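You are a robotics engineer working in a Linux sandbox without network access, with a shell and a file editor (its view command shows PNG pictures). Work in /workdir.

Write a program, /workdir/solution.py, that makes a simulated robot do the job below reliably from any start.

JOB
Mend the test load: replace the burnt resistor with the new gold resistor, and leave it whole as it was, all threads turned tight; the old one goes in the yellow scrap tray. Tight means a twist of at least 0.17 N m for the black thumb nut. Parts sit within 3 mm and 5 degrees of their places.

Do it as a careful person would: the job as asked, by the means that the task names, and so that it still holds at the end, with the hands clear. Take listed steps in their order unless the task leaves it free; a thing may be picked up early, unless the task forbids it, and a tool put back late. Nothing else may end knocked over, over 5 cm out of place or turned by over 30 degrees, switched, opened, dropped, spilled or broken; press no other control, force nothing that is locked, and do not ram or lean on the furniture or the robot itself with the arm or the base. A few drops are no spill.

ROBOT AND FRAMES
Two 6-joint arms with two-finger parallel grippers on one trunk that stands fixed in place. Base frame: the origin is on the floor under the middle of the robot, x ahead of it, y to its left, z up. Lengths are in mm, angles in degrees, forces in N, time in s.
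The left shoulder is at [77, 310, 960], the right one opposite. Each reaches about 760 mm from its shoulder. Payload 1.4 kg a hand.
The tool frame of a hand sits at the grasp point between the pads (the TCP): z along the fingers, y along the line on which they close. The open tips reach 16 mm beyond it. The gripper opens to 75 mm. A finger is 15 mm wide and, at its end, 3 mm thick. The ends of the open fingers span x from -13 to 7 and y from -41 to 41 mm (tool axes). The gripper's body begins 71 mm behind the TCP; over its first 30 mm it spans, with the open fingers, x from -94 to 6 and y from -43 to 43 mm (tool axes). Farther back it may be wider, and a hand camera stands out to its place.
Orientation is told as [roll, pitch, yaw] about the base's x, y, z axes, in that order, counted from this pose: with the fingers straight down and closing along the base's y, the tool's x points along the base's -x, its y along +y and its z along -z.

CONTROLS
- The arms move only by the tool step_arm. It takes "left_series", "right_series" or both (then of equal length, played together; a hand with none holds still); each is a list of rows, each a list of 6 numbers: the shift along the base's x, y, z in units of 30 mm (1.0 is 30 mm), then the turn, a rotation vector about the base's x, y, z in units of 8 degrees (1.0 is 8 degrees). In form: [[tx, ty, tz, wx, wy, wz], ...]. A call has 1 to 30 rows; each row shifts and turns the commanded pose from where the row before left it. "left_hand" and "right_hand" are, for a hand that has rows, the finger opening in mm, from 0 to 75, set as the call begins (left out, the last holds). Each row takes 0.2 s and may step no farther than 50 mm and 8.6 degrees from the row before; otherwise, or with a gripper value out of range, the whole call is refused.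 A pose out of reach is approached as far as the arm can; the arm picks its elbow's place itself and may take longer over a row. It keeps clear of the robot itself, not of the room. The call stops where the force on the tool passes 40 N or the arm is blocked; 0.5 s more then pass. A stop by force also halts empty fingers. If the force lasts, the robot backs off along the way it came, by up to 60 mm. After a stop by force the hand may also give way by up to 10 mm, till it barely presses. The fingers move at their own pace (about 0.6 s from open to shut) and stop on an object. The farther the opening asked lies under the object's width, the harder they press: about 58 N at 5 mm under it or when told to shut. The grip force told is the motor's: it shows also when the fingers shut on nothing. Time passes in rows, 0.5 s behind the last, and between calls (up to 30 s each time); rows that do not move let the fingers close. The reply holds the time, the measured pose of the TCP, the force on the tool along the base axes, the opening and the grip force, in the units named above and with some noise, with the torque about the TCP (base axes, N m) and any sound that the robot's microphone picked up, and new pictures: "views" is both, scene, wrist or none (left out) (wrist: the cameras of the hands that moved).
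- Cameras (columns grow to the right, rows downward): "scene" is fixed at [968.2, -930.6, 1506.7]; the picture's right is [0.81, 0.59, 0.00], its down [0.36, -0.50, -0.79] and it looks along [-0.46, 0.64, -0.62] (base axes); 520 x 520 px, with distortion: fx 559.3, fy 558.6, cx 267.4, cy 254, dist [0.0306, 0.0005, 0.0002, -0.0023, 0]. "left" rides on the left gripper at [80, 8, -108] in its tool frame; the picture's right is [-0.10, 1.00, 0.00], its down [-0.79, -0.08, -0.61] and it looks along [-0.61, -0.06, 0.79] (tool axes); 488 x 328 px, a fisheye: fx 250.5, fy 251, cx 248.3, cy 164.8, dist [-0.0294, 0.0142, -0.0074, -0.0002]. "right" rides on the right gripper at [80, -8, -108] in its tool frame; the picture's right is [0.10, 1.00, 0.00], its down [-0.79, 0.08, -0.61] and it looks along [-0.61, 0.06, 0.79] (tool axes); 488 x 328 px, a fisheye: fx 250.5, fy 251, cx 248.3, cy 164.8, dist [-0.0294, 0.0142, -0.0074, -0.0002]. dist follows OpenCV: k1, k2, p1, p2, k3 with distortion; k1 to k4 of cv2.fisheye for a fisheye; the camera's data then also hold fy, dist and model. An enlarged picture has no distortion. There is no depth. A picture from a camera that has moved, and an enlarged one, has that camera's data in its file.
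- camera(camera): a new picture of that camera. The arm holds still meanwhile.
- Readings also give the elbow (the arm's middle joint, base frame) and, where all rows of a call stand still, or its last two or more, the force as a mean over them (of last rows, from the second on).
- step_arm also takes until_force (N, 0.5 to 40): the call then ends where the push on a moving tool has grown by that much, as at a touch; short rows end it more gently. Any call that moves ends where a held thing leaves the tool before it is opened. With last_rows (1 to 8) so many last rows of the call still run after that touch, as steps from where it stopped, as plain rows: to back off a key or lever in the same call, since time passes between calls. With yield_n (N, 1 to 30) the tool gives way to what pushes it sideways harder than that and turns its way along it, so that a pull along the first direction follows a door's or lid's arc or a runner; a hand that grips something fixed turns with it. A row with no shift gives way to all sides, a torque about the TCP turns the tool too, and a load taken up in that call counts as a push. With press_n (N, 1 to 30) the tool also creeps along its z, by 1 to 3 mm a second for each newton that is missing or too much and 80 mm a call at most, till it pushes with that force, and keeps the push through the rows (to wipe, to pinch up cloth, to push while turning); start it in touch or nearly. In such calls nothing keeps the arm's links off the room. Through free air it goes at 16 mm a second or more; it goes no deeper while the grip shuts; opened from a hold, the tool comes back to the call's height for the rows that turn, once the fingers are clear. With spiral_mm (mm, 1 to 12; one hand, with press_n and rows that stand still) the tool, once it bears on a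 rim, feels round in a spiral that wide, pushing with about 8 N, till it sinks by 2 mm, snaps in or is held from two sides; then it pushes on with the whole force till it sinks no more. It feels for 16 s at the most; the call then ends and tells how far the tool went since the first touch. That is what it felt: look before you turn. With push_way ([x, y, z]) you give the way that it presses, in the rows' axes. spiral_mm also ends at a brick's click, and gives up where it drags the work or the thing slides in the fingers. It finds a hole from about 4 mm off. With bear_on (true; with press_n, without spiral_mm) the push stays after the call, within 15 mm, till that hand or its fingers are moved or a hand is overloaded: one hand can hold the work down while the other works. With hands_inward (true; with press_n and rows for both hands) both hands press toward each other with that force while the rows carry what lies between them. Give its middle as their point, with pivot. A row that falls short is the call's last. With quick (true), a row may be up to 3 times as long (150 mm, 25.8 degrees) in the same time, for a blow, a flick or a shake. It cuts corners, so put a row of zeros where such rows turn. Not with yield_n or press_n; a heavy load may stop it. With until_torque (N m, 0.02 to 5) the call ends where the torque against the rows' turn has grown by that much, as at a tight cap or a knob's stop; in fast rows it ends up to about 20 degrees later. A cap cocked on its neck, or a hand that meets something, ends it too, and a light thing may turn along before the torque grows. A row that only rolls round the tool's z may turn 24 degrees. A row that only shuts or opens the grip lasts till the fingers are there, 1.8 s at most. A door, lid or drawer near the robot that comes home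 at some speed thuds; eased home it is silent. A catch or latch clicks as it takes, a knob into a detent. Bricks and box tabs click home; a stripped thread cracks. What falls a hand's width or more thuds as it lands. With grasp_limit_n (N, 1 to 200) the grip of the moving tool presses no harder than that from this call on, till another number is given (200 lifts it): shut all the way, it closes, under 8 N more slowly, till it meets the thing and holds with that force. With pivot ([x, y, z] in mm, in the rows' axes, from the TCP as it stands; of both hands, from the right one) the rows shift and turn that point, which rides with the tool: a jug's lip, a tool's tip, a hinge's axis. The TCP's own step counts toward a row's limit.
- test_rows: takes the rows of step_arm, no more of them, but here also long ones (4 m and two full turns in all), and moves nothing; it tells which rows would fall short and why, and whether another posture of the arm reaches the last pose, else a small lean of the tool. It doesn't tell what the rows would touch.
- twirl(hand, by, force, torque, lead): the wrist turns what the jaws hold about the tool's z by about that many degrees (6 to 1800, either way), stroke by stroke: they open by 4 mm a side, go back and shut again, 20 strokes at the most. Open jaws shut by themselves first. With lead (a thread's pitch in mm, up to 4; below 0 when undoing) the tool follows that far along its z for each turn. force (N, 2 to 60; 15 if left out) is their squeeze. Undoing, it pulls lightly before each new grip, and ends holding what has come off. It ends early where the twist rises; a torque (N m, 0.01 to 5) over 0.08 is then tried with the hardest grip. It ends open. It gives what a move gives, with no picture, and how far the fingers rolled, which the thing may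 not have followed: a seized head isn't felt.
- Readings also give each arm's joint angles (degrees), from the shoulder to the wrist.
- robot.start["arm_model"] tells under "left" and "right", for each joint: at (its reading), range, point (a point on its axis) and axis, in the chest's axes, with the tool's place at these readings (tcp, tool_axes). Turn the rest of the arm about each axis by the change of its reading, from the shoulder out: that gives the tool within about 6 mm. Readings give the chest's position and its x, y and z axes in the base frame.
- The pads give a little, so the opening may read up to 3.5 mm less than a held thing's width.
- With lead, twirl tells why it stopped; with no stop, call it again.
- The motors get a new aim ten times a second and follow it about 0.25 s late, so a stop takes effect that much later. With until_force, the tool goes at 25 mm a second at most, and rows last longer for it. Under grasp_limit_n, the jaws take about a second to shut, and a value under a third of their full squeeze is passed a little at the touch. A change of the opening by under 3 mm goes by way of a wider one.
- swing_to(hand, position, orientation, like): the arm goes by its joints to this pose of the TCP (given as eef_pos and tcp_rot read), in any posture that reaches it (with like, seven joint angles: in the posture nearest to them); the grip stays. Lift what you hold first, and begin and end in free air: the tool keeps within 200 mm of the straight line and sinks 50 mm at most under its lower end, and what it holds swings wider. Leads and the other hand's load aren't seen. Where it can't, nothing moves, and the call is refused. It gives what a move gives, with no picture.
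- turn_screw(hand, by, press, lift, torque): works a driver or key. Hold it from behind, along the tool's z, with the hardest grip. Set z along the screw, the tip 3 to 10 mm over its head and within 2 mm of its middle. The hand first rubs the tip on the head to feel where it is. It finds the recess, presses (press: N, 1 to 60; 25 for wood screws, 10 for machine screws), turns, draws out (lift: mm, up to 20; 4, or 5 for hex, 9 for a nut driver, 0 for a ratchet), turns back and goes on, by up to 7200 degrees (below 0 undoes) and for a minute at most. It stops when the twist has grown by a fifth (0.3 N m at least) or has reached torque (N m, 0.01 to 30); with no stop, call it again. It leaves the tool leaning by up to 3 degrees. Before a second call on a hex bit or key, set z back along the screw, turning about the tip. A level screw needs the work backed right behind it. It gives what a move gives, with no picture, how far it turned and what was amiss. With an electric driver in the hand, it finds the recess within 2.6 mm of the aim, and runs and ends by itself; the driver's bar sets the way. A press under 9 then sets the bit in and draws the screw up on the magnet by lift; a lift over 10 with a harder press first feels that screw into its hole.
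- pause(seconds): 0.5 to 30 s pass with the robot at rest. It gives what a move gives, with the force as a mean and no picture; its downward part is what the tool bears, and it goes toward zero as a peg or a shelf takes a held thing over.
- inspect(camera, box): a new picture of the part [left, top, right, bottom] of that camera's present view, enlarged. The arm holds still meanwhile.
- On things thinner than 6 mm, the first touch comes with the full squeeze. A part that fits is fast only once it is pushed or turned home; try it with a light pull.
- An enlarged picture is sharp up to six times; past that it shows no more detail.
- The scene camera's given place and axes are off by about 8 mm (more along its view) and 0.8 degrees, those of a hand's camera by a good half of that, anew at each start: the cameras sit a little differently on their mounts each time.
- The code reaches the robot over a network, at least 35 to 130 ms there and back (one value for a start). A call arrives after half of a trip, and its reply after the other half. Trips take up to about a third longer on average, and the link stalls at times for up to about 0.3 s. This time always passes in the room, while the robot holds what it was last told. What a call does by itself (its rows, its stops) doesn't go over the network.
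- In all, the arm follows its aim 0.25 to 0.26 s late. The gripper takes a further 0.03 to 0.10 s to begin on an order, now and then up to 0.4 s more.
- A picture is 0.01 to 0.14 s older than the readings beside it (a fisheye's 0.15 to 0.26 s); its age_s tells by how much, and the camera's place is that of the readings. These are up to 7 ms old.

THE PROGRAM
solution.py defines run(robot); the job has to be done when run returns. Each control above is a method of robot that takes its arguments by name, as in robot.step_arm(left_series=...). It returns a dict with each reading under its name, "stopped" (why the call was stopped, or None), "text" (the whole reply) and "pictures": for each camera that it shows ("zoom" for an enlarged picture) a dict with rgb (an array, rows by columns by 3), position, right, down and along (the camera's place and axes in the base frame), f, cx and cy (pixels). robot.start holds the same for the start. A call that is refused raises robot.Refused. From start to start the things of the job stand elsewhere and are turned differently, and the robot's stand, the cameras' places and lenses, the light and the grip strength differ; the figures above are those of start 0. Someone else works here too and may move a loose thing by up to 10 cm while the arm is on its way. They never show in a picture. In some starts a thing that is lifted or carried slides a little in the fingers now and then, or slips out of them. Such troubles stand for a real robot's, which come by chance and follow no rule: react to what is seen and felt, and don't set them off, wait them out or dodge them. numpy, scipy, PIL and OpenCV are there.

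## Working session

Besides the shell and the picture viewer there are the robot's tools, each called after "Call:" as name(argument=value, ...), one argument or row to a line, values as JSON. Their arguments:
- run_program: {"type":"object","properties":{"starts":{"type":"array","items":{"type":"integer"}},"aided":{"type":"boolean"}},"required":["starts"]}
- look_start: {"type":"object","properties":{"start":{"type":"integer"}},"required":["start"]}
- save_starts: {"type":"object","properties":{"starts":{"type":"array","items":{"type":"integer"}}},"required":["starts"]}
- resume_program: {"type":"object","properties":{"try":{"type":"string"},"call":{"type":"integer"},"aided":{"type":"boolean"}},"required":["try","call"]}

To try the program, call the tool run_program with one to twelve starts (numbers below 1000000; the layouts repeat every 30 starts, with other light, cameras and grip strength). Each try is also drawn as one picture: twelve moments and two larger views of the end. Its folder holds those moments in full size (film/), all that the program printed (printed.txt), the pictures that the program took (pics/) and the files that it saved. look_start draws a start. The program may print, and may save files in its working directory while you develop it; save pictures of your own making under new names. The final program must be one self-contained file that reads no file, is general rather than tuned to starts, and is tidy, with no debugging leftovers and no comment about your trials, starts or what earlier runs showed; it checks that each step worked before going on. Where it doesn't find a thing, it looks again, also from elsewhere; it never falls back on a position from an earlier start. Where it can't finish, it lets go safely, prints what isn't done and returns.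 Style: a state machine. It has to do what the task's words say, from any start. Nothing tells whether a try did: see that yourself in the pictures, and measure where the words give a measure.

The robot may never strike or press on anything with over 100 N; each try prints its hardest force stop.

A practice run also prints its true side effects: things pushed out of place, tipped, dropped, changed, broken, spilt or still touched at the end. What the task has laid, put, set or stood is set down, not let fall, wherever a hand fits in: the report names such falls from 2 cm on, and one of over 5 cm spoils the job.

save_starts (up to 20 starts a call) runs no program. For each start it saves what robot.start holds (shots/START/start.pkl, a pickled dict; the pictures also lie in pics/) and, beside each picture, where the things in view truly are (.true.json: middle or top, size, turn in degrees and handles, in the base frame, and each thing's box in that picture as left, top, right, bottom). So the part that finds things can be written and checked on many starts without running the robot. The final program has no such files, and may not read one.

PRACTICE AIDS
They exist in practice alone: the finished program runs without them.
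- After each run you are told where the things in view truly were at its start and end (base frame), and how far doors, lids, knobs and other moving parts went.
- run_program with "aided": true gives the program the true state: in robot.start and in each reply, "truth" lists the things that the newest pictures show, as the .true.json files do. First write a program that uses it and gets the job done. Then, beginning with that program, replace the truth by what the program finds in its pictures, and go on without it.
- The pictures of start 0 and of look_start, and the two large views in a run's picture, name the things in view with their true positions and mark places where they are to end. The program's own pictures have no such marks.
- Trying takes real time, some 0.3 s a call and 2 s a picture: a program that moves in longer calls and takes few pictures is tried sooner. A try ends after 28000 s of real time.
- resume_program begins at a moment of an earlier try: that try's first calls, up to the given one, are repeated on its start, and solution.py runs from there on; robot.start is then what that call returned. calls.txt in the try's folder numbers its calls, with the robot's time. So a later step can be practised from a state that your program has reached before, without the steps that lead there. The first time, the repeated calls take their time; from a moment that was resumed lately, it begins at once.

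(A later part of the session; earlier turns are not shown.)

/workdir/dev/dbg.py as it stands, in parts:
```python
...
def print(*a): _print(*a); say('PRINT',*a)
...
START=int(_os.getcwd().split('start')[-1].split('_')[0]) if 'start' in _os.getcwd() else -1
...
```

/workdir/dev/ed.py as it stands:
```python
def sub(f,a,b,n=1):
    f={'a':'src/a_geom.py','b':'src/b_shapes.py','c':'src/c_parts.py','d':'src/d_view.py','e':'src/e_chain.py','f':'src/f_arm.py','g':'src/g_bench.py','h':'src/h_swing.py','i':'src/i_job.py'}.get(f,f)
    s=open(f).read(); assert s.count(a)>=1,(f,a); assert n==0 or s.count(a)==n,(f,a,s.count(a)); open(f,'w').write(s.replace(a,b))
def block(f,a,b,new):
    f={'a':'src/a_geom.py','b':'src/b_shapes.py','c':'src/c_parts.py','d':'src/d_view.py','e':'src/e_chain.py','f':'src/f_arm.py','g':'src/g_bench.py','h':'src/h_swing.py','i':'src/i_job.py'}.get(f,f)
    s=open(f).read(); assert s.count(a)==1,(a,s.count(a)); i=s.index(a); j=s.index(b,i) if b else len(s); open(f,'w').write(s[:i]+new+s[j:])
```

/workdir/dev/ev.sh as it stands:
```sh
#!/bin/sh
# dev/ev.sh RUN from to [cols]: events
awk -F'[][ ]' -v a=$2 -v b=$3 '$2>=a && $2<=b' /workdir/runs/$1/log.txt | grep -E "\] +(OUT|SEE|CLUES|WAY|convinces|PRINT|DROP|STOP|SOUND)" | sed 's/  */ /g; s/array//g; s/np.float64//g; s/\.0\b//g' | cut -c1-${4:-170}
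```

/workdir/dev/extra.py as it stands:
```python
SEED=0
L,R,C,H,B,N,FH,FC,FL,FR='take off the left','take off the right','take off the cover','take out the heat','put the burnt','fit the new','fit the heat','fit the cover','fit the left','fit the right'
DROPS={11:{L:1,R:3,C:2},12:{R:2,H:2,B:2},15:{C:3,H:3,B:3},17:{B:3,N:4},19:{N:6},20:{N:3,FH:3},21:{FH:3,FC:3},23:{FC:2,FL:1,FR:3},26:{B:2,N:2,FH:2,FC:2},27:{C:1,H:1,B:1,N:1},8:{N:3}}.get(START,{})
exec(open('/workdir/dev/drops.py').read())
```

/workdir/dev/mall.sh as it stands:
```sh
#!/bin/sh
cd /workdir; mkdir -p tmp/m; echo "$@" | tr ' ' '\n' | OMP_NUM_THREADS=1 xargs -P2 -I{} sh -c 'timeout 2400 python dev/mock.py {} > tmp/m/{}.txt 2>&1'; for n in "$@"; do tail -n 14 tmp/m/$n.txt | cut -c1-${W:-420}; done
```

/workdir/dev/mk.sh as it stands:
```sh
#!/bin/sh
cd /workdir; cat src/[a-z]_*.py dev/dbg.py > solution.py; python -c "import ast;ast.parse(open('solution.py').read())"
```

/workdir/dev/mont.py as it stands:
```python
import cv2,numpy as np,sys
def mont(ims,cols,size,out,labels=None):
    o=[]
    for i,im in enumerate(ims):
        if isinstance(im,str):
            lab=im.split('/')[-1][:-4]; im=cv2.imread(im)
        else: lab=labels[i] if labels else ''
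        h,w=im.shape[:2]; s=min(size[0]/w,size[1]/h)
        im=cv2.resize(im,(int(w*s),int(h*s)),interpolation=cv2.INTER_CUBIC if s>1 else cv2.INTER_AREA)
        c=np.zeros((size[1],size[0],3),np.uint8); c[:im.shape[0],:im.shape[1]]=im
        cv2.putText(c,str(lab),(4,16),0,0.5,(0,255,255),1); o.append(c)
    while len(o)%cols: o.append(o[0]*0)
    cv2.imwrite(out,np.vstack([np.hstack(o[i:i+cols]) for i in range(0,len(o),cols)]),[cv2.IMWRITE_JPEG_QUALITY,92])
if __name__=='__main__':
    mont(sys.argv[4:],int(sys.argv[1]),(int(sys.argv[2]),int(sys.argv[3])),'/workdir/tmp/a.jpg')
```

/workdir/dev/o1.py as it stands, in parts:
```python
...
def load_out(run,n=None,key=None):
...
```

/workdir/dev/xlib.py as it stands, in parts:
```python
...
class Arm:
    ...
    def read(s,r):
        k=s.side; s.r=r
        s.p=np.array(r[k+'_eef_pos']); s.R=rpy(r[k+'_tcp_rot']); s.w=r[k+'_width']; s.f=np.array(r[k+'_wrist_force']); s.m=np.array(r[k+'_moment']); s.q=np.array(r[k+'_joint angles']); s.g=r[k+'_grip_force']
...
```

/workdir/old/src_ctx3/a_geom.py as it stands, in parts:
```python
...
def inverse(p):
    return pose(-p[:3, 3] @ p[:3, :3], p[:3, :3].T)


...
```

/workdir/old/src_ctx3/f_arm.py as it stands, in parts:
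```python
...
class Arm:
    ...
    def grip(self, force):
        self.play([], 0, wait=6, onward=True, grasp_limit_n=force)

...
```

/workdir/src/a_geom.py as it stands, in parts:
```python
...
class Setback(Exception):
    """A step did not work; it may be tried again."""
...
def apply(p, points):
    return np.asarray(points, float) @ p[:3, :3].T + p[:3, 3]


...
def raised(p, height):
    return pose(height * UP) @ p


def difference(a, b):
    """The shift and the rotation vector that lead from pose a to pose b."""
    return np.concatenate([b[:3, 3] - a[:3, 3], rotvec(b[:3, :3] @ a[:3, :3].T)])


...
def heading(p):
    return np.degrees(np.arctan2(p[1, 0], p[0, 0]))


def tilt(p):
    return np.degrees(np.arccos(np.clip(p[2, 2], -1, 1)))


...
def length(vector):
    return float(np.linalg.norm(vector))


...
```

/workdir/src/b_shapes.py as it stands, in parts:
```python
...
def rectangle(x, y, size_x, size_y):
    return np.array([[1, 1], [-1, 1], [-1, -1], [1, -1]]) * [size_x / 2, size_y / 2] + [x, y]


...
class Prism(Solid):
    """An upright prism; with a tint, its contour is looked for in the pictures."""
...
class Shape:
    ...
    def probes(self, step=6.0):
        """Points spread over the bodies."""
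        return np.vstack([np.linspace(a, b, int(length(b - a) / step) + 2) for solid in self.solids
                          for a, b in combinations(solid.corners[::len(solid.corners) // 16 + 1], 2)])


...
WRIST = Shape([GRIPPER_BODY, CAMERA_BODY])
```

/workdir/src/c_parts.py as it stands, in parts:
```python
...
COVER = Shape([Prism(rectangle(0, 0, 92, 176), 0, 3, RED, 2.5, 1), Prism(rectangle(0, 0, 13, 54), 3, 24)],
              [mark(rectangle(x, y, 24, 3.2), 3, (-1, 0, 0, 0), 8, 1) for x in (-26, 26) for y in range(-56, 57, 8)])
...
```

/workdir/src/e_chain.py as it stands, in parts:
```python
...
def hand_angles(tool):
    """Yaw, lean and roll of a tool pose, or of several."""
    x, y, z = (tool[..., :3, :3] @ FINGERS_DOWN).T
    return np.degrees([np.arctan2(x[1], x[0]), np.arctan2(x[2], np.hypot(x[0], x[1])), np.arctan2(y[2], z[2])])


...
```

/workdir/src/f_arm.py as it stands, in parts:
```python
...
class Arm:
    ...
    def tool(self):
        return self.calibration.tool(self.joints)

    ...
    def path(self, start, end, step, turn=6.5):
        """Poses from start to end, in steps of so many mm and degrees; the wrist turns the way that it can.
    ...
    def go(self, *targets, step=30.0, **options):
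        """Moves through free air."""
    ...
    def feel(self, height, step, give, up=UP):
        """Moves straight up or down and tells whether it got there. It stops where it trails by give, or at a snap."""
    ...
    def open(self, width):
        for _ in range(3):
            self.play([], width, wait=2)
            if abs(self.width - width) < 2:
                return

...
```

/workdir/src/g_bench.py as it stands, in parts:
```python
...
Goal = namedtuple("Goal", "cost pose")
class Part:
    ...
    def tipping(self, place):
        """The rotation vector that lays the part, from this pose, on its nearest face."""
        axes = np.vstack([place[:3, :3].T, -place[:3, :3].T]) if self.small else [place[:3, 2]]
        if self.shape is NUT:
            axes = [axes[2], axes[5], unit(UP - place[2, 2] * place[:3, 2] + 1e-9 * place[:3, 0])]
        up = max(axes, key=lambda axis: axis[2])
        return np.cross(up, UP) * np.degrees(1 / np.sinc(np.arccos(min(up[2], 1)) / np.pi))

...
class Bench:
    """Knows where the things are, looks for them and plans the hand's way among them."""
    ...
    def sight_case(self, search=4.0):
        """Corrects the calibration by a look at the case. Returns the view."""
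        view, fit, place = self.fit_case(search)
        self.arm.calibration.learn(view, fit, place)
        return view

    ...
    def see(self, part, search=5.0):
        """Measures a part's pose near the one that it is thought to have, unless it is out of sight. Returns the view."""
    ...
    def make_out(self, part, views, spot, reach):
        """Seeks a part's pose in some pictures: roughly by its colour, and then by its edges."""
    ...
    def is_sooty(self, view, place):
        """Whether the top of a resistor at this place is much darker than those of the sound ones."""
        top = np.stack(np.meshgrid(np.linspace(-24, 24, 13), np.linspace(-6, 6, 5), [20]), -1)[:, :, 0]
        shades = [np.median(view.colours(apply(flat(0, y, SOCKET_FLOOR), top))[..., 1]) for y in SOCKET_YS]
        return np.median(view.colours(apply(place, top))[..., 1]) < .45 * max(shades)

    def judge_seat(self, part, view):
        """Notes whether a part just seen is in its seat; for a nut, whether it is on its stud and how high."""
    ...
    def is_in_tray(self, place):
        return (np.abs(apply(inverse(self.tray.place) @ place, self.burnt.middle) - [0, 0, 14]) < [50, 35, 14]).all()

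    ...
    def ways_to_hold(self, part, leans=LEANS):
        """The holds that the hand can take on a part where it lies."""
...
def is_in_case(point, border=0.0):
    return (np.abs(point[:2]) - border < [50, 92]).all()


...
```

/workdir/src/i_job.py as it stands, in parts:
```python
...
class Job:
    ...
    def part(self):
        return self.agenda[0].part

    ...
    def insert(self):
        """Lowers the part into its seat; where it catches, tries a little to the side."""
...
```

```bash
cd /workdir && cat dev/dbg.py && cat dev/lib.py && cat dev/o1.py
```

```text
# ---- dev-only logging
import pickle as _pk, time as _tm, os as _os, sys as _sys, glob as _glob, json as _json
DBG={'views':[],'calls':[],'fits':[]}
_G=globals(); CAP=1500
class _Spy:
    def __init__(s,r): s._r=r; s.n=0
    def __getattr__(s,k):
        a=getattr(s._r,k)
        if not callable(a) or k=='Refused': return a
        def f(**kw):
            if DBG.get('clock',0)>CAP or _os.path.exists('/workdir/tmp/ABORT') or _os.path.exists('ABORT'): raise RuntimeError('aborted')
            r=a(**kw); s.n+=1
            if 'truth' in r: DBG['truth']=r['truth']
            DBG['n']=s.n; DBG['clock']=r.get('clock',DBG.get('clock'))
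            DBG['calls'].append((k,kw,{a:b for a,b in r.items() if a not in('pictures','text')}))
            if r.get('stopped'): say('STOP',r['stopped'][:250])
            if r.get('heard'): say('SOUND',r['heard'],'|',[l for l in r['text'].split('\n') if 'heard' in l or 'sound' in l])
            return r
        return f
_log=open('log.txt','w')
def say(*a):
    np.set_printoptions(precision=2,suppress=True,linewidth=200)
    _print(f"[{DBG.get('n',0)} {DBG.get('clock',0)}]",*[round(float(x),2) if isinstance(x,(float,np.floating)) else x for x in a],file=_log,flush=True)
_print=print
def print(*a): _print(*a); say('PRINT',*a)
_view=Arm.view
def _v(self,picture):
    v=_view(self,picture); v.n=DBG.get('n',0)
    DBG['views'].append(dict(n=v.n,joints=v.joints,width=self.width,camera=v.camera,tool=v.tool,truth=DBG.get('truth')))
    return v
Arm.view=_v
def _name(shape):
    if len(shape.solids)>8: return 'case%d'%len(shape.solids)
    return next((n for n,s in _G.items() if s is shape and n.isupper()),'tips')
_fit=View.fit
def _f(self,shape,guess,spread,others=(),*a,**k):
    r=_fit(self,shape,guess,spread,others,*a,**k); name=_name(shape)
    DBG['fits'].append((getattr(self,'n',0),name,guess,r.pose,r.support,r.count,self.camera.copy(),spread,[(_name(s),p) for s,p in others],a,k))
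    say('  fit',name,r.pose[:3,3],rotvec(r.pose),'d',difference(guess,r.pose)[:3],'sup',r.support,r.count)
    return r
View.fit=_f
_drive=Arm.drive
def _p(self,plan,opening=None,**k):
    _drive(self,plan,opening,**k); f=_sys._getframe(1); who=[]
    while f and len(who)<2:
        if f.f_code.co_name!='play': who.append(f.f_code.co_name)
        f=f.f_back
    say('  ','.'.join(who[::-1]),'at',self.point.round(1),hand_angles(self.tool).round(),'err',difference(self.calibration.tool(self.aim),self.tool).round(1),'F',self.force,'M',self.moment,'w',self.width,self.squeeze)
Arm.drive=_p
def nuts_true(): return [(t['centre'],t.get('yaw'),t.get('tilt')) for t in DBG.get('truth') or [] if 'nut' in t['name']]
_tw=Swing.twist
def _t(self):
    r=_tw(self); say('   twist %.3f'%r,nuts_true()); return r
Swing.twist=_t
def _consts(): return {n:o for n,o in _G.items() if isinstance(o,(type,Shape)) and not n.startswith('_') or n.startswith('is_')}
class _P(_pk.Pickler):
    def persistent_id(s,o):
        if isinstance(o,_Spy): return 'robot'
        if isinstance(o,np.ndarray) and o.ndim==3 and o.shape[2]==4 and o.dtype==np.float32: return 'image'
        return s.ids.get(id(o))
class _U(_pk.Unpickler):
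    def persistent_load(s,k): return s.robot if k=='robot' else np.zeros((328,488,4),np.float32) if k=='image' else _G[k]
STATES=[n for n,f in vars(Job).items() if callable(f) and n not in('__init__','run','align','check_hold','hover','comes_free','takes_off','poised') and f.__code__.co_argcount==1]
def _wrap(n):
    f=getattr(Job,n)
    def g(self):
        say('STATE',n,'|',self.agenda[0].words,'tries',self.tries)
        _os.makedirs('ckpt',exist_ok=True)
        with open('ckpt/%04d_%s.pkl'%(DBG.get('n',0),n),'wb') as o:
            p=_P(o); p.ids={id(v):k for k,v in _consts().items()}; p.dump(self)
        if n=='finish': _pk.dump(DBG,open('dbg.pkl','wb')); say('TRUTH',[(t['name'][:9],t['centre'],t.get('yaw'),t.get('tilt')) for t in DBG.get('truth') or [] if 'centre' in t and any(w in t['name'] for w in('nut','resistor','sink','cover','case','kit board','tray'))])
        if _os.path.exists('/workdir/tmp/ABORT') or _os.path.exists('ABORT'): raise RuntimeError('aborted')
        return f(self)
    g.__name__=n; setattr(Job,n,g)
def true_of(part):
    key={'lef':'nut','rig':'nut','cov':'cover','hea':'sink','bur':'burnt','new':'gold','scr':'yellow'}[part.name[:3]]
    T=DBG.get('truth') or []; c=[t['centre'] for t in T if t['name']=='test load case'] or [DBG.get('case',[0,0,0])]; DBG['case']=c[0]
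    return [(np.subtract(t['centre'],[c[0][0],c[0][1],800]).tolist(),t['yaw'],t['tilt']) for t in T if key in t['name'] and 'centre' in t and not(t['centre'][2]==826 and key=='gold' and abs(abs(t['centre'][1]-c[0][1])-42)<3)]
def told(part): return None if part.place is None else (apply(part.place,part.middle).round(1),round(heading(part.place)),round(tilt(part.place)))
_mo=Bench.make_out
def _m(self,part,views,spot,reach):
    _os.makedirs('outs',exist_ok=True); true=true_of(part)
    with open('outs/%04d.pkl'%DBG['n'],'wb') as o:
        p=_P(o); p.ids={id(v):k for k,v in _consts().items()}; p.dump((self,part,views,spot,reach,true))
    r=_mo(self,part,views,spot,reach); say('OUT',part.name,spot,r and told(part),'TRUE',true); return r
Bench.make_out=_m
_see=Bench.see
def _s(self,part,*a):
    try: r=_see(self,part,*a)
    except Setback: say('SEE fails',part.name,told(part),'held' if part.hold is not None else '','TRUE',true_of(part)); raise
    say('SEE',part.name,told(part),'held' if part.hold is not None else '','TRUE',true_of(part)); return r
Bench.see=_s
_cv=Bench.convinces
def _c(self,part,fit): r=_cv(self,part,fit); say('  convinces',part.name,bool(r),fit.support,fit.count); return r
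Bench.convinces=_c
_cl=Bench.clues
def _k(self,part,view): r=_cl(self,part,view); say('CLUES',part.name,np.round(r).tolist(),self.balance); return r
Bench.clues=_k
_ap=Job.approach
def _a(self): w=self.way; say('WAY',w.cost,tuple(w.grip),hand_angles(w.place@inverse(w.hold)).round()); return _ap(self)
Job.approach=_a
START=int(_os.getcwd().split('start')[-1].split('_')[0]) if 'start' in _os.getcwd() else -1
if _os.path.exists('/workdir/dev/extra.py'): exec(open('/workdir/dev/extra.py').read())
for _n in STATES: _wrap(_n)
def run(robot):
    spy=_Spy(robot)
    try:
        if robot.start.get('clock',0)>0:
            path=open('/workdir/dev/resume.txt').read().strip(); u=_U(open(path,'rb')); u.robot=spy; job=u.load()
            n,state=_os.path.basename(path)[:-4].split('_',1); spy.n=DBG['n']=int(n)
            first=[getattr(job,state)]; begin=job.begin
            job.begin=lambda: (delattr(job,'begin'),first[0])[1]
            job.run()
        else: Job(spy).run()
    except Exception:
        import traceback; t=traceback.format_exc(); say(t); print('CRASH',t[-300:])
    finally: _pk.dump(DBG,open('dbg.pkl','wb'))
import glob,json,pickle,os,sys,time
sys.path[:0]=['/workdir/dev','/workdir']
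from mont import mont
for f in sorted(glob.glob('/workdir/src/[a-z]_*.py')): exec(compile(open(f).read(),f,'exec'))
np.set_printoptions(precision=2,suppress=True,linewidth=200)
def loadpic(f):
    f=f[:-4] if f.endswith('.png') else f
    d=json.load(open(f+'.json')); d['rgb']=cv2.imread(f+'.png')[:,:,::-1].copy(); return d
def overlay(v,items,k=1,others=(),gain=1.):
    items=[(*i,others)[:3] for i in items]
    im=cv2.resize(np.clip(255*(v.image[:,:,2::-1]/255)**(1/gain),0,255).astype(np.uint8),None,fx=k,fy=k,interpolation=cv2.INTER_CUBIC)
    for j,(shape,place,others) in enumerate(items):
        rows=shape.edges(apply(inverse(place),v.eye)); P=apply(place,rows[:,:3]); ok=v.sees(P,others)
        for u,o in zip(v.project(P),ok):
            if o: cv2.circle(im,tuple(np.round(((u+.5)*k-.5)*16).astype(int)),12,[(0,255,0),(255,0,255),(255,255,0),(0,128,255)][j%4],-1,cv2.LINE_AA,4)
    return im
def shape_of(n): return case_shape(() if n=='case10' else (-42,42)) if n.startswith('case') else globals().get(n)
class Run:
    def __init__(s,d):
        s.d='/workdir/runs/'+d; s.D=pickle.load(open(s.d+'/dbg.pkl','rb')); s.views={v['n']:v for v in s.D['views']}
        num=lambda f:int(os.path.basename(f).split('_')[0])
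        fs=sorted([f for f in glob.glob(s.d+'/pics/*.png') if num(f)>0],key=num); s.files=dict(zip(sorted(s.views)[::-1],fs[::-1]))
        s.start=int(d.split('start')[1])
    def view(s,n):
        m=s.views[n]; v=View(loadpic(s.files[n]),m['width']); v.joints=m['joints']; v.camera=m['camera']; v.tool=m['tool']; v.truth=m['truth']; v.n=n; return v
    def fits(s,n=None,name=None): return [f for f in s.D['fits'] if (n is None or f[0]==n) and (name is None or f[1]==name)]
    def over(s,n,k=1,gain=1.):
        v=s.view(n); fs=s.fits(n)
        if fs: v.tool=fs[-1][6]@inverse(v.camera)@v.tool; v.camera=fs[-1][6]
        return overlay(v,[(shape_of(f[1]),f[3],[(shape_of(n),p) for n,p in f[8]] if len(f)>8 else ()) for f in fs if shape_of(f[1])],k,gain=gain)
    def calls(s,a,b):
        for i,(k,kw,r) in enumerate(s.D['calls'][a-1:b],a):
            if 'left_eef_pos' in r: print(i,k,len(kw.get('left_series',[])),(np.sum(kw.get('left_series',[[0]*6]),0)*np.repeat([30,8],3)).round(1),r['left_eef_pos'],r['left_tcp_rot'],np.array(r['left_joint angles'])[MOVING_JOINTS].round(0),r['left_wrist_force'],r['left_width'],(r['stopped'] or '')[:40])
class Unp(pickle.Unpickler):
    def persistent_load(s,k): return None if k=='robot' else np.zeros((328,488,4),np.float32) if k=='image' else globals()[k]
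def ckpt(run,n):
    fs=sorted(glob.glob(f'/workdir/runs/{run}/ckpt/*.pkl')); f=[f for f in fs if int(os.path.basename(f)[:4])<=n][-1]
    return Unp(open(f,'rb')).load()
def hand_probes(w): return np.vstack([finger_probes(w),WRIST.probes(12)])
import sys; sys.path.insert(0,'/workdir/dev')
from lib import *
def load_out(run,n=None,key=None):
    R=Run(run); res=[]
    for f in sorted(glob.glob(f'/workdir/runs/{run}/outs/*.pkl')):
        if n is not None and int(os.path.basename(f)[:4])!=n: continue
        bench,part,views,spot,reach,true=Unp(open(f,'rb')).load()
        if key and key not in part.name: continue
        for v in views: v.image=R.view(v.n).image
        res.append((int(os.path.basename(f)[:4]),bench,part,views,spot,reach,true))
    return res
if __name__=='__main__':
  for s in sys.argv[2:]:
    for n,bench,part,views,spot,reach,true in load_out(f'{sys.argv[1]}_start{s}',key='new'):
        rec=[]; f0=View.fit
        def f(self,*a,**k): r=f0(self,*a,**k); rec.append(r); return r
        View.fit=f; ok=bench.make_out(part,views,spot,reach); View.fit=f0
        print(s,n,ok,apply(part.place,part.middle),round(tilt(part.place),1),true[-1:])
        for v,own in part.looks: print('    ',apply(own,part.middle),part.tipping(own),[round(r.support,2) for r in rec if length(apply(r.pose,part.middle)-apply(own,part.middle))<.01])
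```

```bash
cd /workdir && cp -r src old/src_ctx14 && cat > tmp/e.py <<'EOF'
from ed import sub, block
sub('g','''        if self.cover.seated:
            shape, place, others = COVER, self.cover.seat, self.others(self.cover)
        else:
''','''        if self.cover.seated:
            shape, place, others = COVER, self.cover.seat, self.others(self.cover)
        elif self.cover.hold is None and (self.cover.lost or is_in_case(self.cover.place[:3, 3], 45)):
            raise Setback("the cover may hide the case")
        else:
''')
sub('g','''            with suppress(Setback):
                if is_in_case(part.place[:3, 3]):
                    view = self.sight_case(8)
                    if part is self.burnt and part.seated and self.is_sooty(view, part.seat):
                        return
                return self.judge_seat(part, self.see(part, 8))
''','''            with suppress(Setback):
                if is_in_case(part.place[:3, 3]):
                    view = self.sight_case(8)
                    if part is self.burnt and part.seated and self.is_sooty(view, part.seat):
                        return
            with suppress(Setback):
                return self.judge_seat(part, self.see(part, 8))
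''')
sub('g','''            part.seated, place = sideways < 2.5 and upward < 2, part.seat''','''            part.seated, place = max(sideways / 2.5, upward / 2) < (1 if part.small else 2), part.seat''')
sub('g','apply(tool, WRIST.probes(12))','apply(tool, WRIST.probes())')
sub('b','GRIPPER_BODY = Prism(rectangle(-44, 0, 100, 120), -200, -71)','GRIPPER_BODY = Prism(rectangle(-47, 0, 106, 120), -200, -62)')
sub('g','''        """Free places where a part can be set down; not soon again as it has lain before to no avail."""''','''        """Free places where a part can be set down."""''')
sub('g','''        return [Goal(cost + 30 * any(length(difference(place, tried)) < 50 for tried in part.tried_places), place)
                for cost, place in goals]
''','''        return goals
''')
sub('g','''        """The easiest way to hold and the goal pose that go together; None for both if there are none."""
        if ways and goals:
            extra, poses = map(np.array, zip(*goals))
''','''        """The easiest way to hold and the goal pose that go together; None for both if there are none.

        A goal that has been tried to no avail is not soon taken again.
        """
        if ways and goals:
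            extra, poses = map(np.array, zip(*goals))
            extra = extra + [30 * any(length(difference(place, tried)) < 50 for tried in part.tried_places) for place in poses]
''')
sub('i','''        arm.go(raised(tool, 25), step=8)
        if not arm.feel(tool[2, 3] + 7 - arm.tool[2, 3], 9, 4.5):
            raise Setback("something lies in the way")
        if arm.feel(-21, 2.5, 2.5):
''','''        part.tried_places.append(self.goal)
        arm.go(raised(tool, 28), step=8)
        if not arm.feel(tool[2, 3] + 11 - arm.tool[2, 3], 9, 4.5):
            raise Setback("something lies in the way")
        if arm.feel(-25, 2.5, 2.5):
''')
sub('i','''            if bench.is_in_tray(part.place):
                return self.finish
''','''            if bench.is_in_tray(part.place) and (length(part.tipping(part.place)) < 15 or self.tries > 3):
                return self.finish
''')
EOF
PYTHONPATH=dev python3 tmp/e.py && grep -n "tried_places" src/*.py; dev/ev.sh 018_start21 0 9999 200 | tail -40
```

```text
src/g_bench.py:82:        self.looks, self.tried_holds, self.tried_places = [], [], []
src/g_bench.py:624:            extra = extra + [30 * any(length(difference(place, tried)) < 50 for tried in part.tried_places) for place in poses]
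src/i_job.py:270:        part.tried_places.append(self.goal)
src/i_job.py:317:        part.tried_places.append(lying)
[459 816.1] SEE fails heat sink (([134.1, 575.5, 16.6]), 0, 0) TRUE [([9, 125, 46], -67, 22)]
[459 816.1] PRINT Could not fit the heat sink: the heat sink does not show where it should be
[463 823.5] CLUES heat sink [[123, 549]] [1.28 1.36 1.57]
[469 832.8] convinces heat sink True 0.29 78
[469 832.8] OUT heat sink [123.21 549.07] (([149.8, 414. , 133. ]), 24, 67) TRUE [([9, 125, 46], -67, 22)]
[471 841.2] PRINT Could not fit the heat sink: there is no way to take hold of the heat sink
[476 848.6] CLUES heat sink [[119, 550]] [1.03 1.06 1.19]
[482 858] convinces heat sink False 0.25 242
[482 858] convinces heat sink False 0.2 207
[482 858] convinces heat sink False 0.15 138
[482 858] convinces heat sink False 0.14 166
[482 858] convinces heat sink False 0.14 144
[482 858] OUT heat sink [119.31 550.46] False TRUE [([9, 125, 46], -67, 22)]
[488 873.9] convinces heat sink False 0.25 154
[488 873.9] convinces heat sink False 0.15 102
[488 873.9] convinces heat sink False 0.15 124
[488 873.9] convinces heat sink False 0.15 135
[488 873.9] convinces heat sink False 0.13 86
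[488 873.9] OUT heat sink [155.25 406.69] False TRUE [([9, 125, 46], -67, 22)]
[490 881.5] CLUES heat sink [[105, 545], [39, 408]] [1.16 1.27 1.47]
[496 892.2] OUT heat sink [ 39.31 407.81] False TRUE [([9, 125, 46], -67, 22)]
[498 898.1] CLUES heat sink [[27, 110], [53, 226]] [1.04 1.12 1.29]
[504 909] convinces heat sink True 0.32 265
[504 909] OUT heat sink [ 52.52 226.09] (([ 22.4, 120.2, 27.6]), 25, 9) TRUE [([9, 125, 46], -67, 22)]
[504 909] WAY 3.85 (-90, 36, 54, 3.5, 0, 0, 0, 0) [-67. 22. 5.]
[506 919.6] convinces heat sink False 0.16 41
[507 919.6] convinces heat sink False 0.15 56
[507 919.6] SEE fails heat sink (([ 22.4, 120.2, 27.6]), 25, 9) TRUE [([9, 125, 46], -67, 22)]
[507 919.6] PRINT Could not fit the heat sink: the heat sink does not show where it should be
[511 927.3] CLUES heat sink [[32, 110], [116, -202]] [1.15 1.23 1.44]
[520 938.6] convinces heat sink False 0.2 397
[520 938.6] convinces heat sink False 0.2 201
[520 938.6] convinces heat sink False 0.18 259
[520 938.6] convinces heat sink False 0.18 211
[520 938.6] convinces heat sink False 0.15 319
[520 938.6] OUT heat sink [ 31.91 110.36] False TRUE [([9, 125, 46], -67, 22)]
[526 956.2] convinces heat sink True 0.26 191
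[526 956.2] OUT heat sink [ 116.17 -202.3 ] (([ 244.4, -284.1, 46.5]), 93, 2) TRUE [([9, 125, 46], -67, 22)]
[528 964.2] PRINT Could not fit the heat sink: there is no way to take hold of the heat sink
[533 971.5] PRINT Not done: fit the heat sink; fit the cover; fit the left thumb nut; fit the right thumb nut; take the hand clear
```

```bash
cd /workdir && cat > dev/o5.py <<'EOF'
import sys; sys.path.insert(0,'/workdir/dev')
from o1 import *
# o5.py key run_start ... : make_out, then the ways to hold
def job(a):
    out=[]; seen=[]
    for n,bench,part,views,spot,reach,true in load_out(a if '_' in a else '018_start'+a,key=sys.argv[1]):
        true=[t for t in true if np.hypot(*(np.array(t[0][:2])-spot))<reach and not(part is bench.spare and t[0][2]==26 and abs(abs(t[0][1])-42)<3)]
        if not true or str(true) in seen: continue
        seen.append(str(true))
        fresh=Bench(bench.arm); new=fresh.parts[bench.parts.index(part)]; part.support,part.sure=new.support,new.sure
        ok=bench.make_out(part,views,spot,reach)
        mid=lambda p: apply(p,(part.shape.corners.min(0)+part.shape.corners.max(0))/2).round().astype(int).tolist()
        t=time.time(); ways=sorted(bench.ways_to_hold(part),key=lambda w:w.cost) if ok else []
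        out.append(' '.join(map(str,(a,n,part.name[:5],'OK' if ok else '--',*([mid(part.place),round(heading(part.place)),round(tilt(part.place))] if ok else []),'true',*[([int(x) for x in t[0]],int(t[1]+90),t[2]) for t in true],'ways',len(ways),'%.1fs'%(time.time()-t),[(round(w.cost),w.grip.yaw,w.grip.shift,hand_angles(w.place@inverse(w.hold)).round().tolist()) for w in ways[:2]]))))
    return '\n'.join(out)
from multiprocessing import Pool
with Pool(2) as p:
    for r in p.imap(job,sys.argv[2:]):
        if r: print(r)
EOF
timeout 550 python3 dev/o5.py sink 12 20 21; timeout 400 python3 dev/o5.py cover 11 12 15 18 23 27
```

```text
12 342 heat  OK [-15, 46, 54] 23 9 true ([-16, 46, 54], 24, 10) ways 36 0.7s [(3, -90, 0, [-69.0, 21.0, 4.0]), (4, -90, 0, [-69.0, 28.0, 5.0])]
12 386 heat  OK [-5, 251, 16] 76 8 true ([-5, 250, 14], 76, 9) ways 39 0.5s [(4, -90, 0, [-10.0, 23.0, -9.0]), (4, -90, 0, [-12.0, 16.0, -9.0])]
20 846 heat  OK [1, 198, 16] 63 0 true ([-1, 198, 16], 63, 0) ways 33 0.4s [(1, -90, 0, [-27.0, 22.0, 0.0]), (2, -90, 0, [-27.0, 15.0, 0.0])]
20 878 heat  OK [32, 161, 20] 87 26 true ([29, 162, 23], 86, 27) ways 9 0.2s [(30, -90, -30, [6.0, 19.0, -28.0]), (30, -90, 0, [6.0, 19.0, -28.0])]
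20 939 heat  OK [2, 216, 16] -90 0 true ([1, 214, 16], 90, 0) ways 33 0.4s [(0, 90, 0, [-0.0, 22.0, 0.0]), (2, 90, 0, [-0.0, 15.0, 0.0])]
21 377 heat  OK [7, 124, 45] 21 20 true ([9, 125, 46], 23, 22) ways 37 0.4s [(6, -90, 0, [-66.0, 18.0, -8.0]), (6, -90, 0, [-65.0, 26.0, -8.0])]
11 365 cover OK [-9, 123, 55] -11 24 true ([-9, 122, 55], -11, 24) ways 23 0.2s [(10, 0, 0, [-2.0, 20.0, -26.0]), (11, 0, 0, [2.0, 26.0, -27.0])]
12 706 cover OK [0, 0, 65] 0 0 true ([-1, 0, 64], 0, 0) ways 20 0.2s [(4, 0, 0, [-0.0, 8.0, 0.0]), (4, 0, 0, [-0.0, 36.0, 0.0])]
15 231 cover OK [-33, 268, 19] -1 4 true ([-34, 268, 18], -1, 4) ways 27 0.3s [(1, 0, 0, [1.0, 22.0, -4.0]), (3, 0, 0, [0.0, 15.0, -4.0])]
18 523 cover OK [1, -3, 64] 0 0 true ([1, -1, 64], 0, 0) ways 17 0.2s [(4, 0, 0, [-0.0, 36.0, -0.0]), (5, 0, 0, [-0.0, 40.0, -0.0])]
18 698 cover OK [1, -2, 64] 0 0 true ([1, 0, 64], 0, 0) ways 17 0.2s [(6, 0, 0, [-0.0, 46.0, -0.0]), (15, 0, 0, [-0.0, 22.0, -0.0])]
23 547 cover OK [-1, 143, 50] -2 20 true ([-2, 143, 50], -2, 20) ways 23 0.2s [(8, 0, 0, [6.0, 20.0, -22.0]), (9, 0, 0, [9.0, 27.0, -23.0])]
27 219 cover OK [0, 268, 25] -1 8 true ([-1, 267, 24], -1, 8) ways 26 0.3s [(3, 0, 0, [2.0, 22.0, -8.0]), (4, 0, 0, [1.0, 15.0, -8.0])]
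```

```bash
cd /workdir && cat > dev/extra.py <<'EOF'
SEED=1; CAP=1750
L,R,C,H,B,N,FH,FC,FL,FR='take off the left','take off the right','take off the cover','take out the heat','put the burnt','fit the new','fit the heat','fit the cover','fit the left','fit the right'
DROPS={41:{C:1,R:1},42:{FC:1,H:1},45:{C:1,H:1},50:{FH:1,FL:1},51:{FH:1,FC:1},53:{FC:1,B:1},56:{N:1,B:1},57:{L:1,FR:1}}.get(START,{})
exec(open('/workdir/dev/drops.py').read())
EOF
dev/mk.sh; dev/mall.sh 8 18 0 16 2>&1 | cut -c1-220
```

```text
  File "/workdir/src/g_bench.py", line 262, in agreed
    fits = [view.fit(shape, guess, [search, search, 8, 12, 12, 12], self.others(part), search,
            ~~~~~~~~^^^^^^^^^^^^^^^^^^^^^^^^^^^^^^^^^^^^^^^^^^^^^^^^^^^^^^^^^^^^^^^^^^^^^^^^^^
                     0 if shape is NUT else search, 2.5) for view in views]
                     ^^^^^^^^^^^^^^^^^^^^^^^^^^^^^^^^^^^
  File "/workdir/dev/mock.py", line 138, in oracle
    elif shape in(BLOCK,BURNT): alts=Part('',shape,0,0).alike(P)
                                     ~~~~^^^^^^^^^^^^^^
  File "/workdir/src/g_bench.py", line 75, in __init__
    self.support, self.sure = supports
    ^^^^^^^^^^^^^^^^^^^^^^^
TypeError: cannot unpack non-iterable int object
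8 calls 28 pics 14 t 41 cpu 5 set() (np.float64(35.6), 'cover', 8) spare [-128.   -38.5    9. ] -93 [0, 0, 0, 0, 0, 90, 0] nuts [0, 0]
    
  File "/workdir/src/g_bench.py", line 262, in agreed
    fits = [view.fit(shape, guess, [search, search, 8, 12, 12, 12], self.others(part), search,
            ~~~~~~~~^^^^^^^^^^^^^^^^^^^^^^^^^^^^^^^^^^^^^^^^^^^^^^^^^^^^^^^^^^^^^^^^^^^^^^^^^^
                     0 if shape is NUT else search, 2.5) for view in views]
                     ^^^^^^^^^^^^^^^^^^^^^^^^^^^^^^^^^^^
  File "/workdir/dev/mock.py", line 138, in oracle
    elif shape in(BLOCK,BURNT): alts=Part('',shape,0,0).alike(P)
                                     ~~~~^^^^^^^^^^^^^^
  File "/workdir/src/g_bench.py", line 75, in __init__
    self.support, self.sure = supports
    ^^^^^^^^^^^^^^^^^^^^^^^
TypeError: cannot unpack non-iterable int object
18 calls 29 pics 14 t 40 cpu 5 set() (np.float64(35.3), 'cover', 9) spare [ 10.9 250.8   9. ] -128 [0, 0, 0, 0, 0, 90, 0] nuts [0, 0]
    
  File "/workdir/src/g_bench.py", line 262, in agreed
    fits = [view.fit(shape, guess, [search, search, 8, 12, 12, 12], self.others(part), search,
            ~~~~~~~~^^^^^^^^^^^^^^^^^^^^^^^^^^^^^^^^^^^^^^^^^^^^^^^^^^^^^^^^^^^^^^^^^^^^^^^^^^
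                     0 if shape is NUT else search, 2.5) for view in views]
                     ^^^^^^^^^^^^^^^^^^^^^^^^^^^^^^^^^^^
  File "/workdir/dev/mock.py", line 138, in oracle
    elif shape in(BLOCK,BURNT): alts=Part('',shape,0,0).alike(P)
                                     ~~~~^^^^^^^^^^^^^^
  File "/workdir/src/g_bench.py", line 75, in __init__
    self.support, self.sure = supports
    ^^^^^^^^^^^^^^^^^^^^^^^
TypeError: cannot unpack non-iterable int object
0 calls 29 pics 14 t 41 cpu 5 set() (np.float64(34.0), 'cover', 9) spare [ 82.6 171.    6.3] -39 [0, 0, 0, 0, 0, 14, 0] nuts [0, 0]
    
  File "/workdir/src/g_bench.py", line 262, in agreed
    fits = [view.fit(shape, guess, [search, search, 8, 12, 12, 12], self.others(part), search,
            ~~~~~~~~^^^^^^^^^^^^^^^^^^^^^^^^^^^^^^^^^^^^^^^^^^^^^^^^^^^^^^^^^^^^^^^^^^^^^^^^^^
                     0 if shape is NUT else search, 2.5) for view in views]
                     ^^^^^^^^^^^^^^^^^^^^^^^^^^^^^^^^^^^
  File "/workdir/dev/mock.py", line 138, in oracle
    elif shape in(BLOCK,BURNT): alts=Part('',shape,0,0).alike(P)
                                     ~~~~^^^^^^^^^^^^^^
  File "/workdir/src/g_bench.py", line 75, in __init__
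    self.support, self.sure = supports
    ^^^^^^^^^^^^^^^^^^^^^^^
TypeError: cannot unpack non-iterable int object
16 calls 31 pics 17 t 39 cpu 5 set() (np.float64(35.9), 'cover', 8) spare [ 92.1 -31.    5.2] 38 [0, 0, 0, 0, 0, 11, 0] nuts [0, 0]
    
```

```bash
cd /workdir && sed -i "s/Part('',shape,0,0)/Part('',shape,0,(0,0))/" dev/mock.py && dev/mall.sh 8 18 0 16 2>&1 | cut -c1-220
```

```text
  File "/workdir/src/f_arm.py", line 120, in play
    self.drive(plan[1:], opening, **options)
    ~~~~~~~~~~^^^^^^^^^^^^^^^^^^^^^^^^^^^^^^
  File "/workdir/src/f_arm.py", line 107, in drive
    reply = self.robot.step_arm(**{self.side + "_series": rows[first:first + 30]}, **options)
  File "/workdir/dev/mock.py", line 54, in step_arm
    o.place=Part('',o.shape,0,0).levelled(o.place)
            ~~~~^^^^^^^^^^^^^^^^
  File "/workdir/src/g_bench.py", line 75, in __init__
    self.support, self.sure = supports
    ^^^^^^^^^^^^^^^^^^^^^^^
TypeError: cannot unpack non-iterable int object
8 calls 57 pics 19 t 77 cpu 8 set() (np.float64(4.2), 'board', 38) spare [-20.3 180.3  16.9] 0 [0, 0, 0, 0, 0, 90, 0] nuts [0, 0]
    new r>[-20 180]180t90/[ 0 22]
  File "/workdir/src/f_arm.py", line 120, in play
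    self.drive(plan[1:], opening, **options)
    ~~~~~~~~~~^^^^^^^^^^^^^^^^^^^^^^^^^^^^^^
  File "/workdir/src/f_arm.py", line 107, in drive
    reply = self.robot.step_arm(**{self.side + "_series": rows[first:first + 30]}, **options)
  File "/workdir/dev/mock.py", line 54, in step_arm
    o.place=Part('',o.shape,0,0).levelled(o.place)
            ~~~~^^^^^^^^^^^^^^^^
  File "/workdir/src/g_bench.py", line 75, in __init__
    self.support, self.sure = supports
    ^^^^^^^^^^^^^^^^^^^^^^^
TypeError: cannot unpack non-iterable int object
18 calls 59 pics 19 t 77 cpu 9 set() (np.float64(-0.2), 'board', 39) spare [-19.5 261.1   2.4] 180 [0, 0, 0, 0, 0, 16, 0] nuts [0, 0]
    new r>[-20 261]0t16/[-90 -34]
  File "/workdir/src/g_bench.py", line 311, in see
    fit, looks = view.fit(part.shape, guess, [reach, reach, 2 + slant / 2, slant, slant, max(reach, slant)],
                 ~~~~~~~~^^^^^^^^^^^^^^^^^^^^^^^^^^^^^^^^^^^^^^^^^^^^^^^^^^^^^^^^^^^^^^^^^^^^^^^^^^^^^^^^^^^
                          self.others(part), reach, 0 if part.shape is NUT else reach), []
                          ^^^^^^^^^^^^^^^^^^^^^^^^^^^^^^^^^^^^^^^^^^^^^^^^^^^^^^^^^^^^
  File "/workdir/dev/mock.py", line 137, in oracle
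    if shape is NUT: alts=[Q@flat(0,0,0,heading(inverse(Q)@guess)) for Q in Part('',NUT,0,0).alike(P)[::2]]
                                                                            ~~~~^^^^^^^^^^^^
  File "/workdir/src/g_bench.py", line 75, in __init__
    self.support, self.sure = supports
    ^^^^^^^^^^^^^^^^^^^^^^^
TypeError: cannot unpack non-iterable int object
0 calls 32 pics 16 t 45 cpu 5 set() (np.float64(34.0), 'cover', 9) spare [ 82.6 171.    6.3] -39 [0, 0, 0, 0, 0, 14, 0] nuts [0, 0]
    
  File "/workdir/src/g_bench.py", line 311, in see
    fit, looks = view.fit(part.shape, guess, [reach, reach, 2 + slant / 2, slant, slant, max(reach, slant)],
                 ~~~~~~~~^^^^^^^^^^^^^^^^^^^^^^^^^^^^^^^^^^^^^^^^^^^^^^^^^^^^^^^^^^^^^^^^^^^^^^^^^^^^^^^^^^^
                          self.others(part), reach, 0 if part.shape is NUT else reach), []
                          ^^^^^^^^^^^^^^^^^^^^^^^^^^^^^^^^^^^^^^^^^^^^^^^^^^^^^^^^^^^^
  File "/workdir/dev/mock.py", line 137, in oracle
    if shape is NUT: alts=[Q@flat(0,0,0,heading(inverse(Q)@guess)) for Q in Part('',NUT,0,0).alike(P)[::2]]
                                                                            ~~~~^^^^^^^^^^^^
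  File "/workdir/src/g_bench.py", line 75, in __init__
    self.support, self.sure = supports
    ^^^^^^^^^^^^^^^^^^^^^^^
TypeError: cannot unpack non-iterable int object
16 calls 34 pics 19 t 42 cpu 5 set() (np.float64(35.9), 'cover', 8) spare [ 92.1 -31.    5.2] 38 [0, 0, 0, 0, 0, 11, 0] nuts [0, 0]
    
```

```bash
cd /workdir && sed -i -E "s/Part\('',([A-Za-z.]+),0,0\)/Part('',\1,0,(0,0))/g" dev/mock.py && dev/mall.sh 8 18 0 16 2>&1 | cut -c1-220
```

```text
The test load is mended.
8 calls 761 pics 174 t 1070 cpu 47 set() (np.float64(3.2), 'cover', 620) spare [ 0. -0. 16.] 0 [0, 0, 0, 0, 0, 0, 0] nuts [np.float64(-0.08), np.float64(-0.09)]
    new r>[-20 180]180t90/[ 0 22] new r>[-22 191]60t16/[-30  40] left >[  0 132]-100t0/[-10  22] right>[ 50 132]-100t0/[-10  22] cover>[  0 414]0t0/[ 0 22] heat >[  0 280]90t0/[ 0 22] burnt>[   0 -175]-45t0/[-45  22] new
The test load is mended.
18 calls 757 pics 174 t 1045 cpu 42 set() (np.float64(-0.2), 'board', 39) spare [-0.  -0.2 16. ] 0 [0, 0, 0, 0, 0, 0, 0] nuts [np.float64(-0.08), np.float64(-0.07)]
    new r>[-20 261]0t16/[-90 -34] left >[  0 132]-100t0/[-10  22] right>[-50 132]-100t0/[-10  29] cover>[  0 414]0t0/[ 0 22] heat >[-12 210]90t0/[ 0 22] burnt>[   0 -175]-45t0/[-45  29] new r>[ 48 276]0t0/[90 22] new r>[
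The test load is mended.
0 calls 723 pics 164 t 990 cpu 33 set() (np.float64(3.1), 'cover', 43) spare [ 0.   0.1 16.1] 0 [0, 0, 0, 0, 0, 0, 0] nuts [np.float64(-0.08), np.float64(-0.08)]
    left >[  0 132]-120t0/[-30  22] right>[-50 132]-120t0/[-30  29] cover>[  0 414]0t0/[ 0 22] heat >[  0 280]90t0/[ 0 22] burnt>[   0 -175]-45t0/[-45  40] new r>[0 0]0t0/[ 0 29] heat >[0 0]0t0/[-90  22] cover>[0 0]0t0/[
The test load is mended.
16 calls 712 pics 168 t 983 cpu 38 set() (np.float64(3.1), 'cover', 45) spare [ 0.  -0.1 16. ] 0 [0, 0, 0, 0, 0, 0, 0] nuts [np.float64(-0.08), np.float64(-0.09)]
    left >[  0 132]-100t0/[-10  22] right>[-50 132]-100t0/[-10  22] cover>[  0 414]0t0/[ 0 22] heat >[  0 280]90t0/[ 0 22] burnt>[   0 -175]-30t0/[-30  29] new r>[-20 200]0t0/[ 0 43] new r>[0 0]0t0/[ 0 22] heat >[0 0]0t0
```

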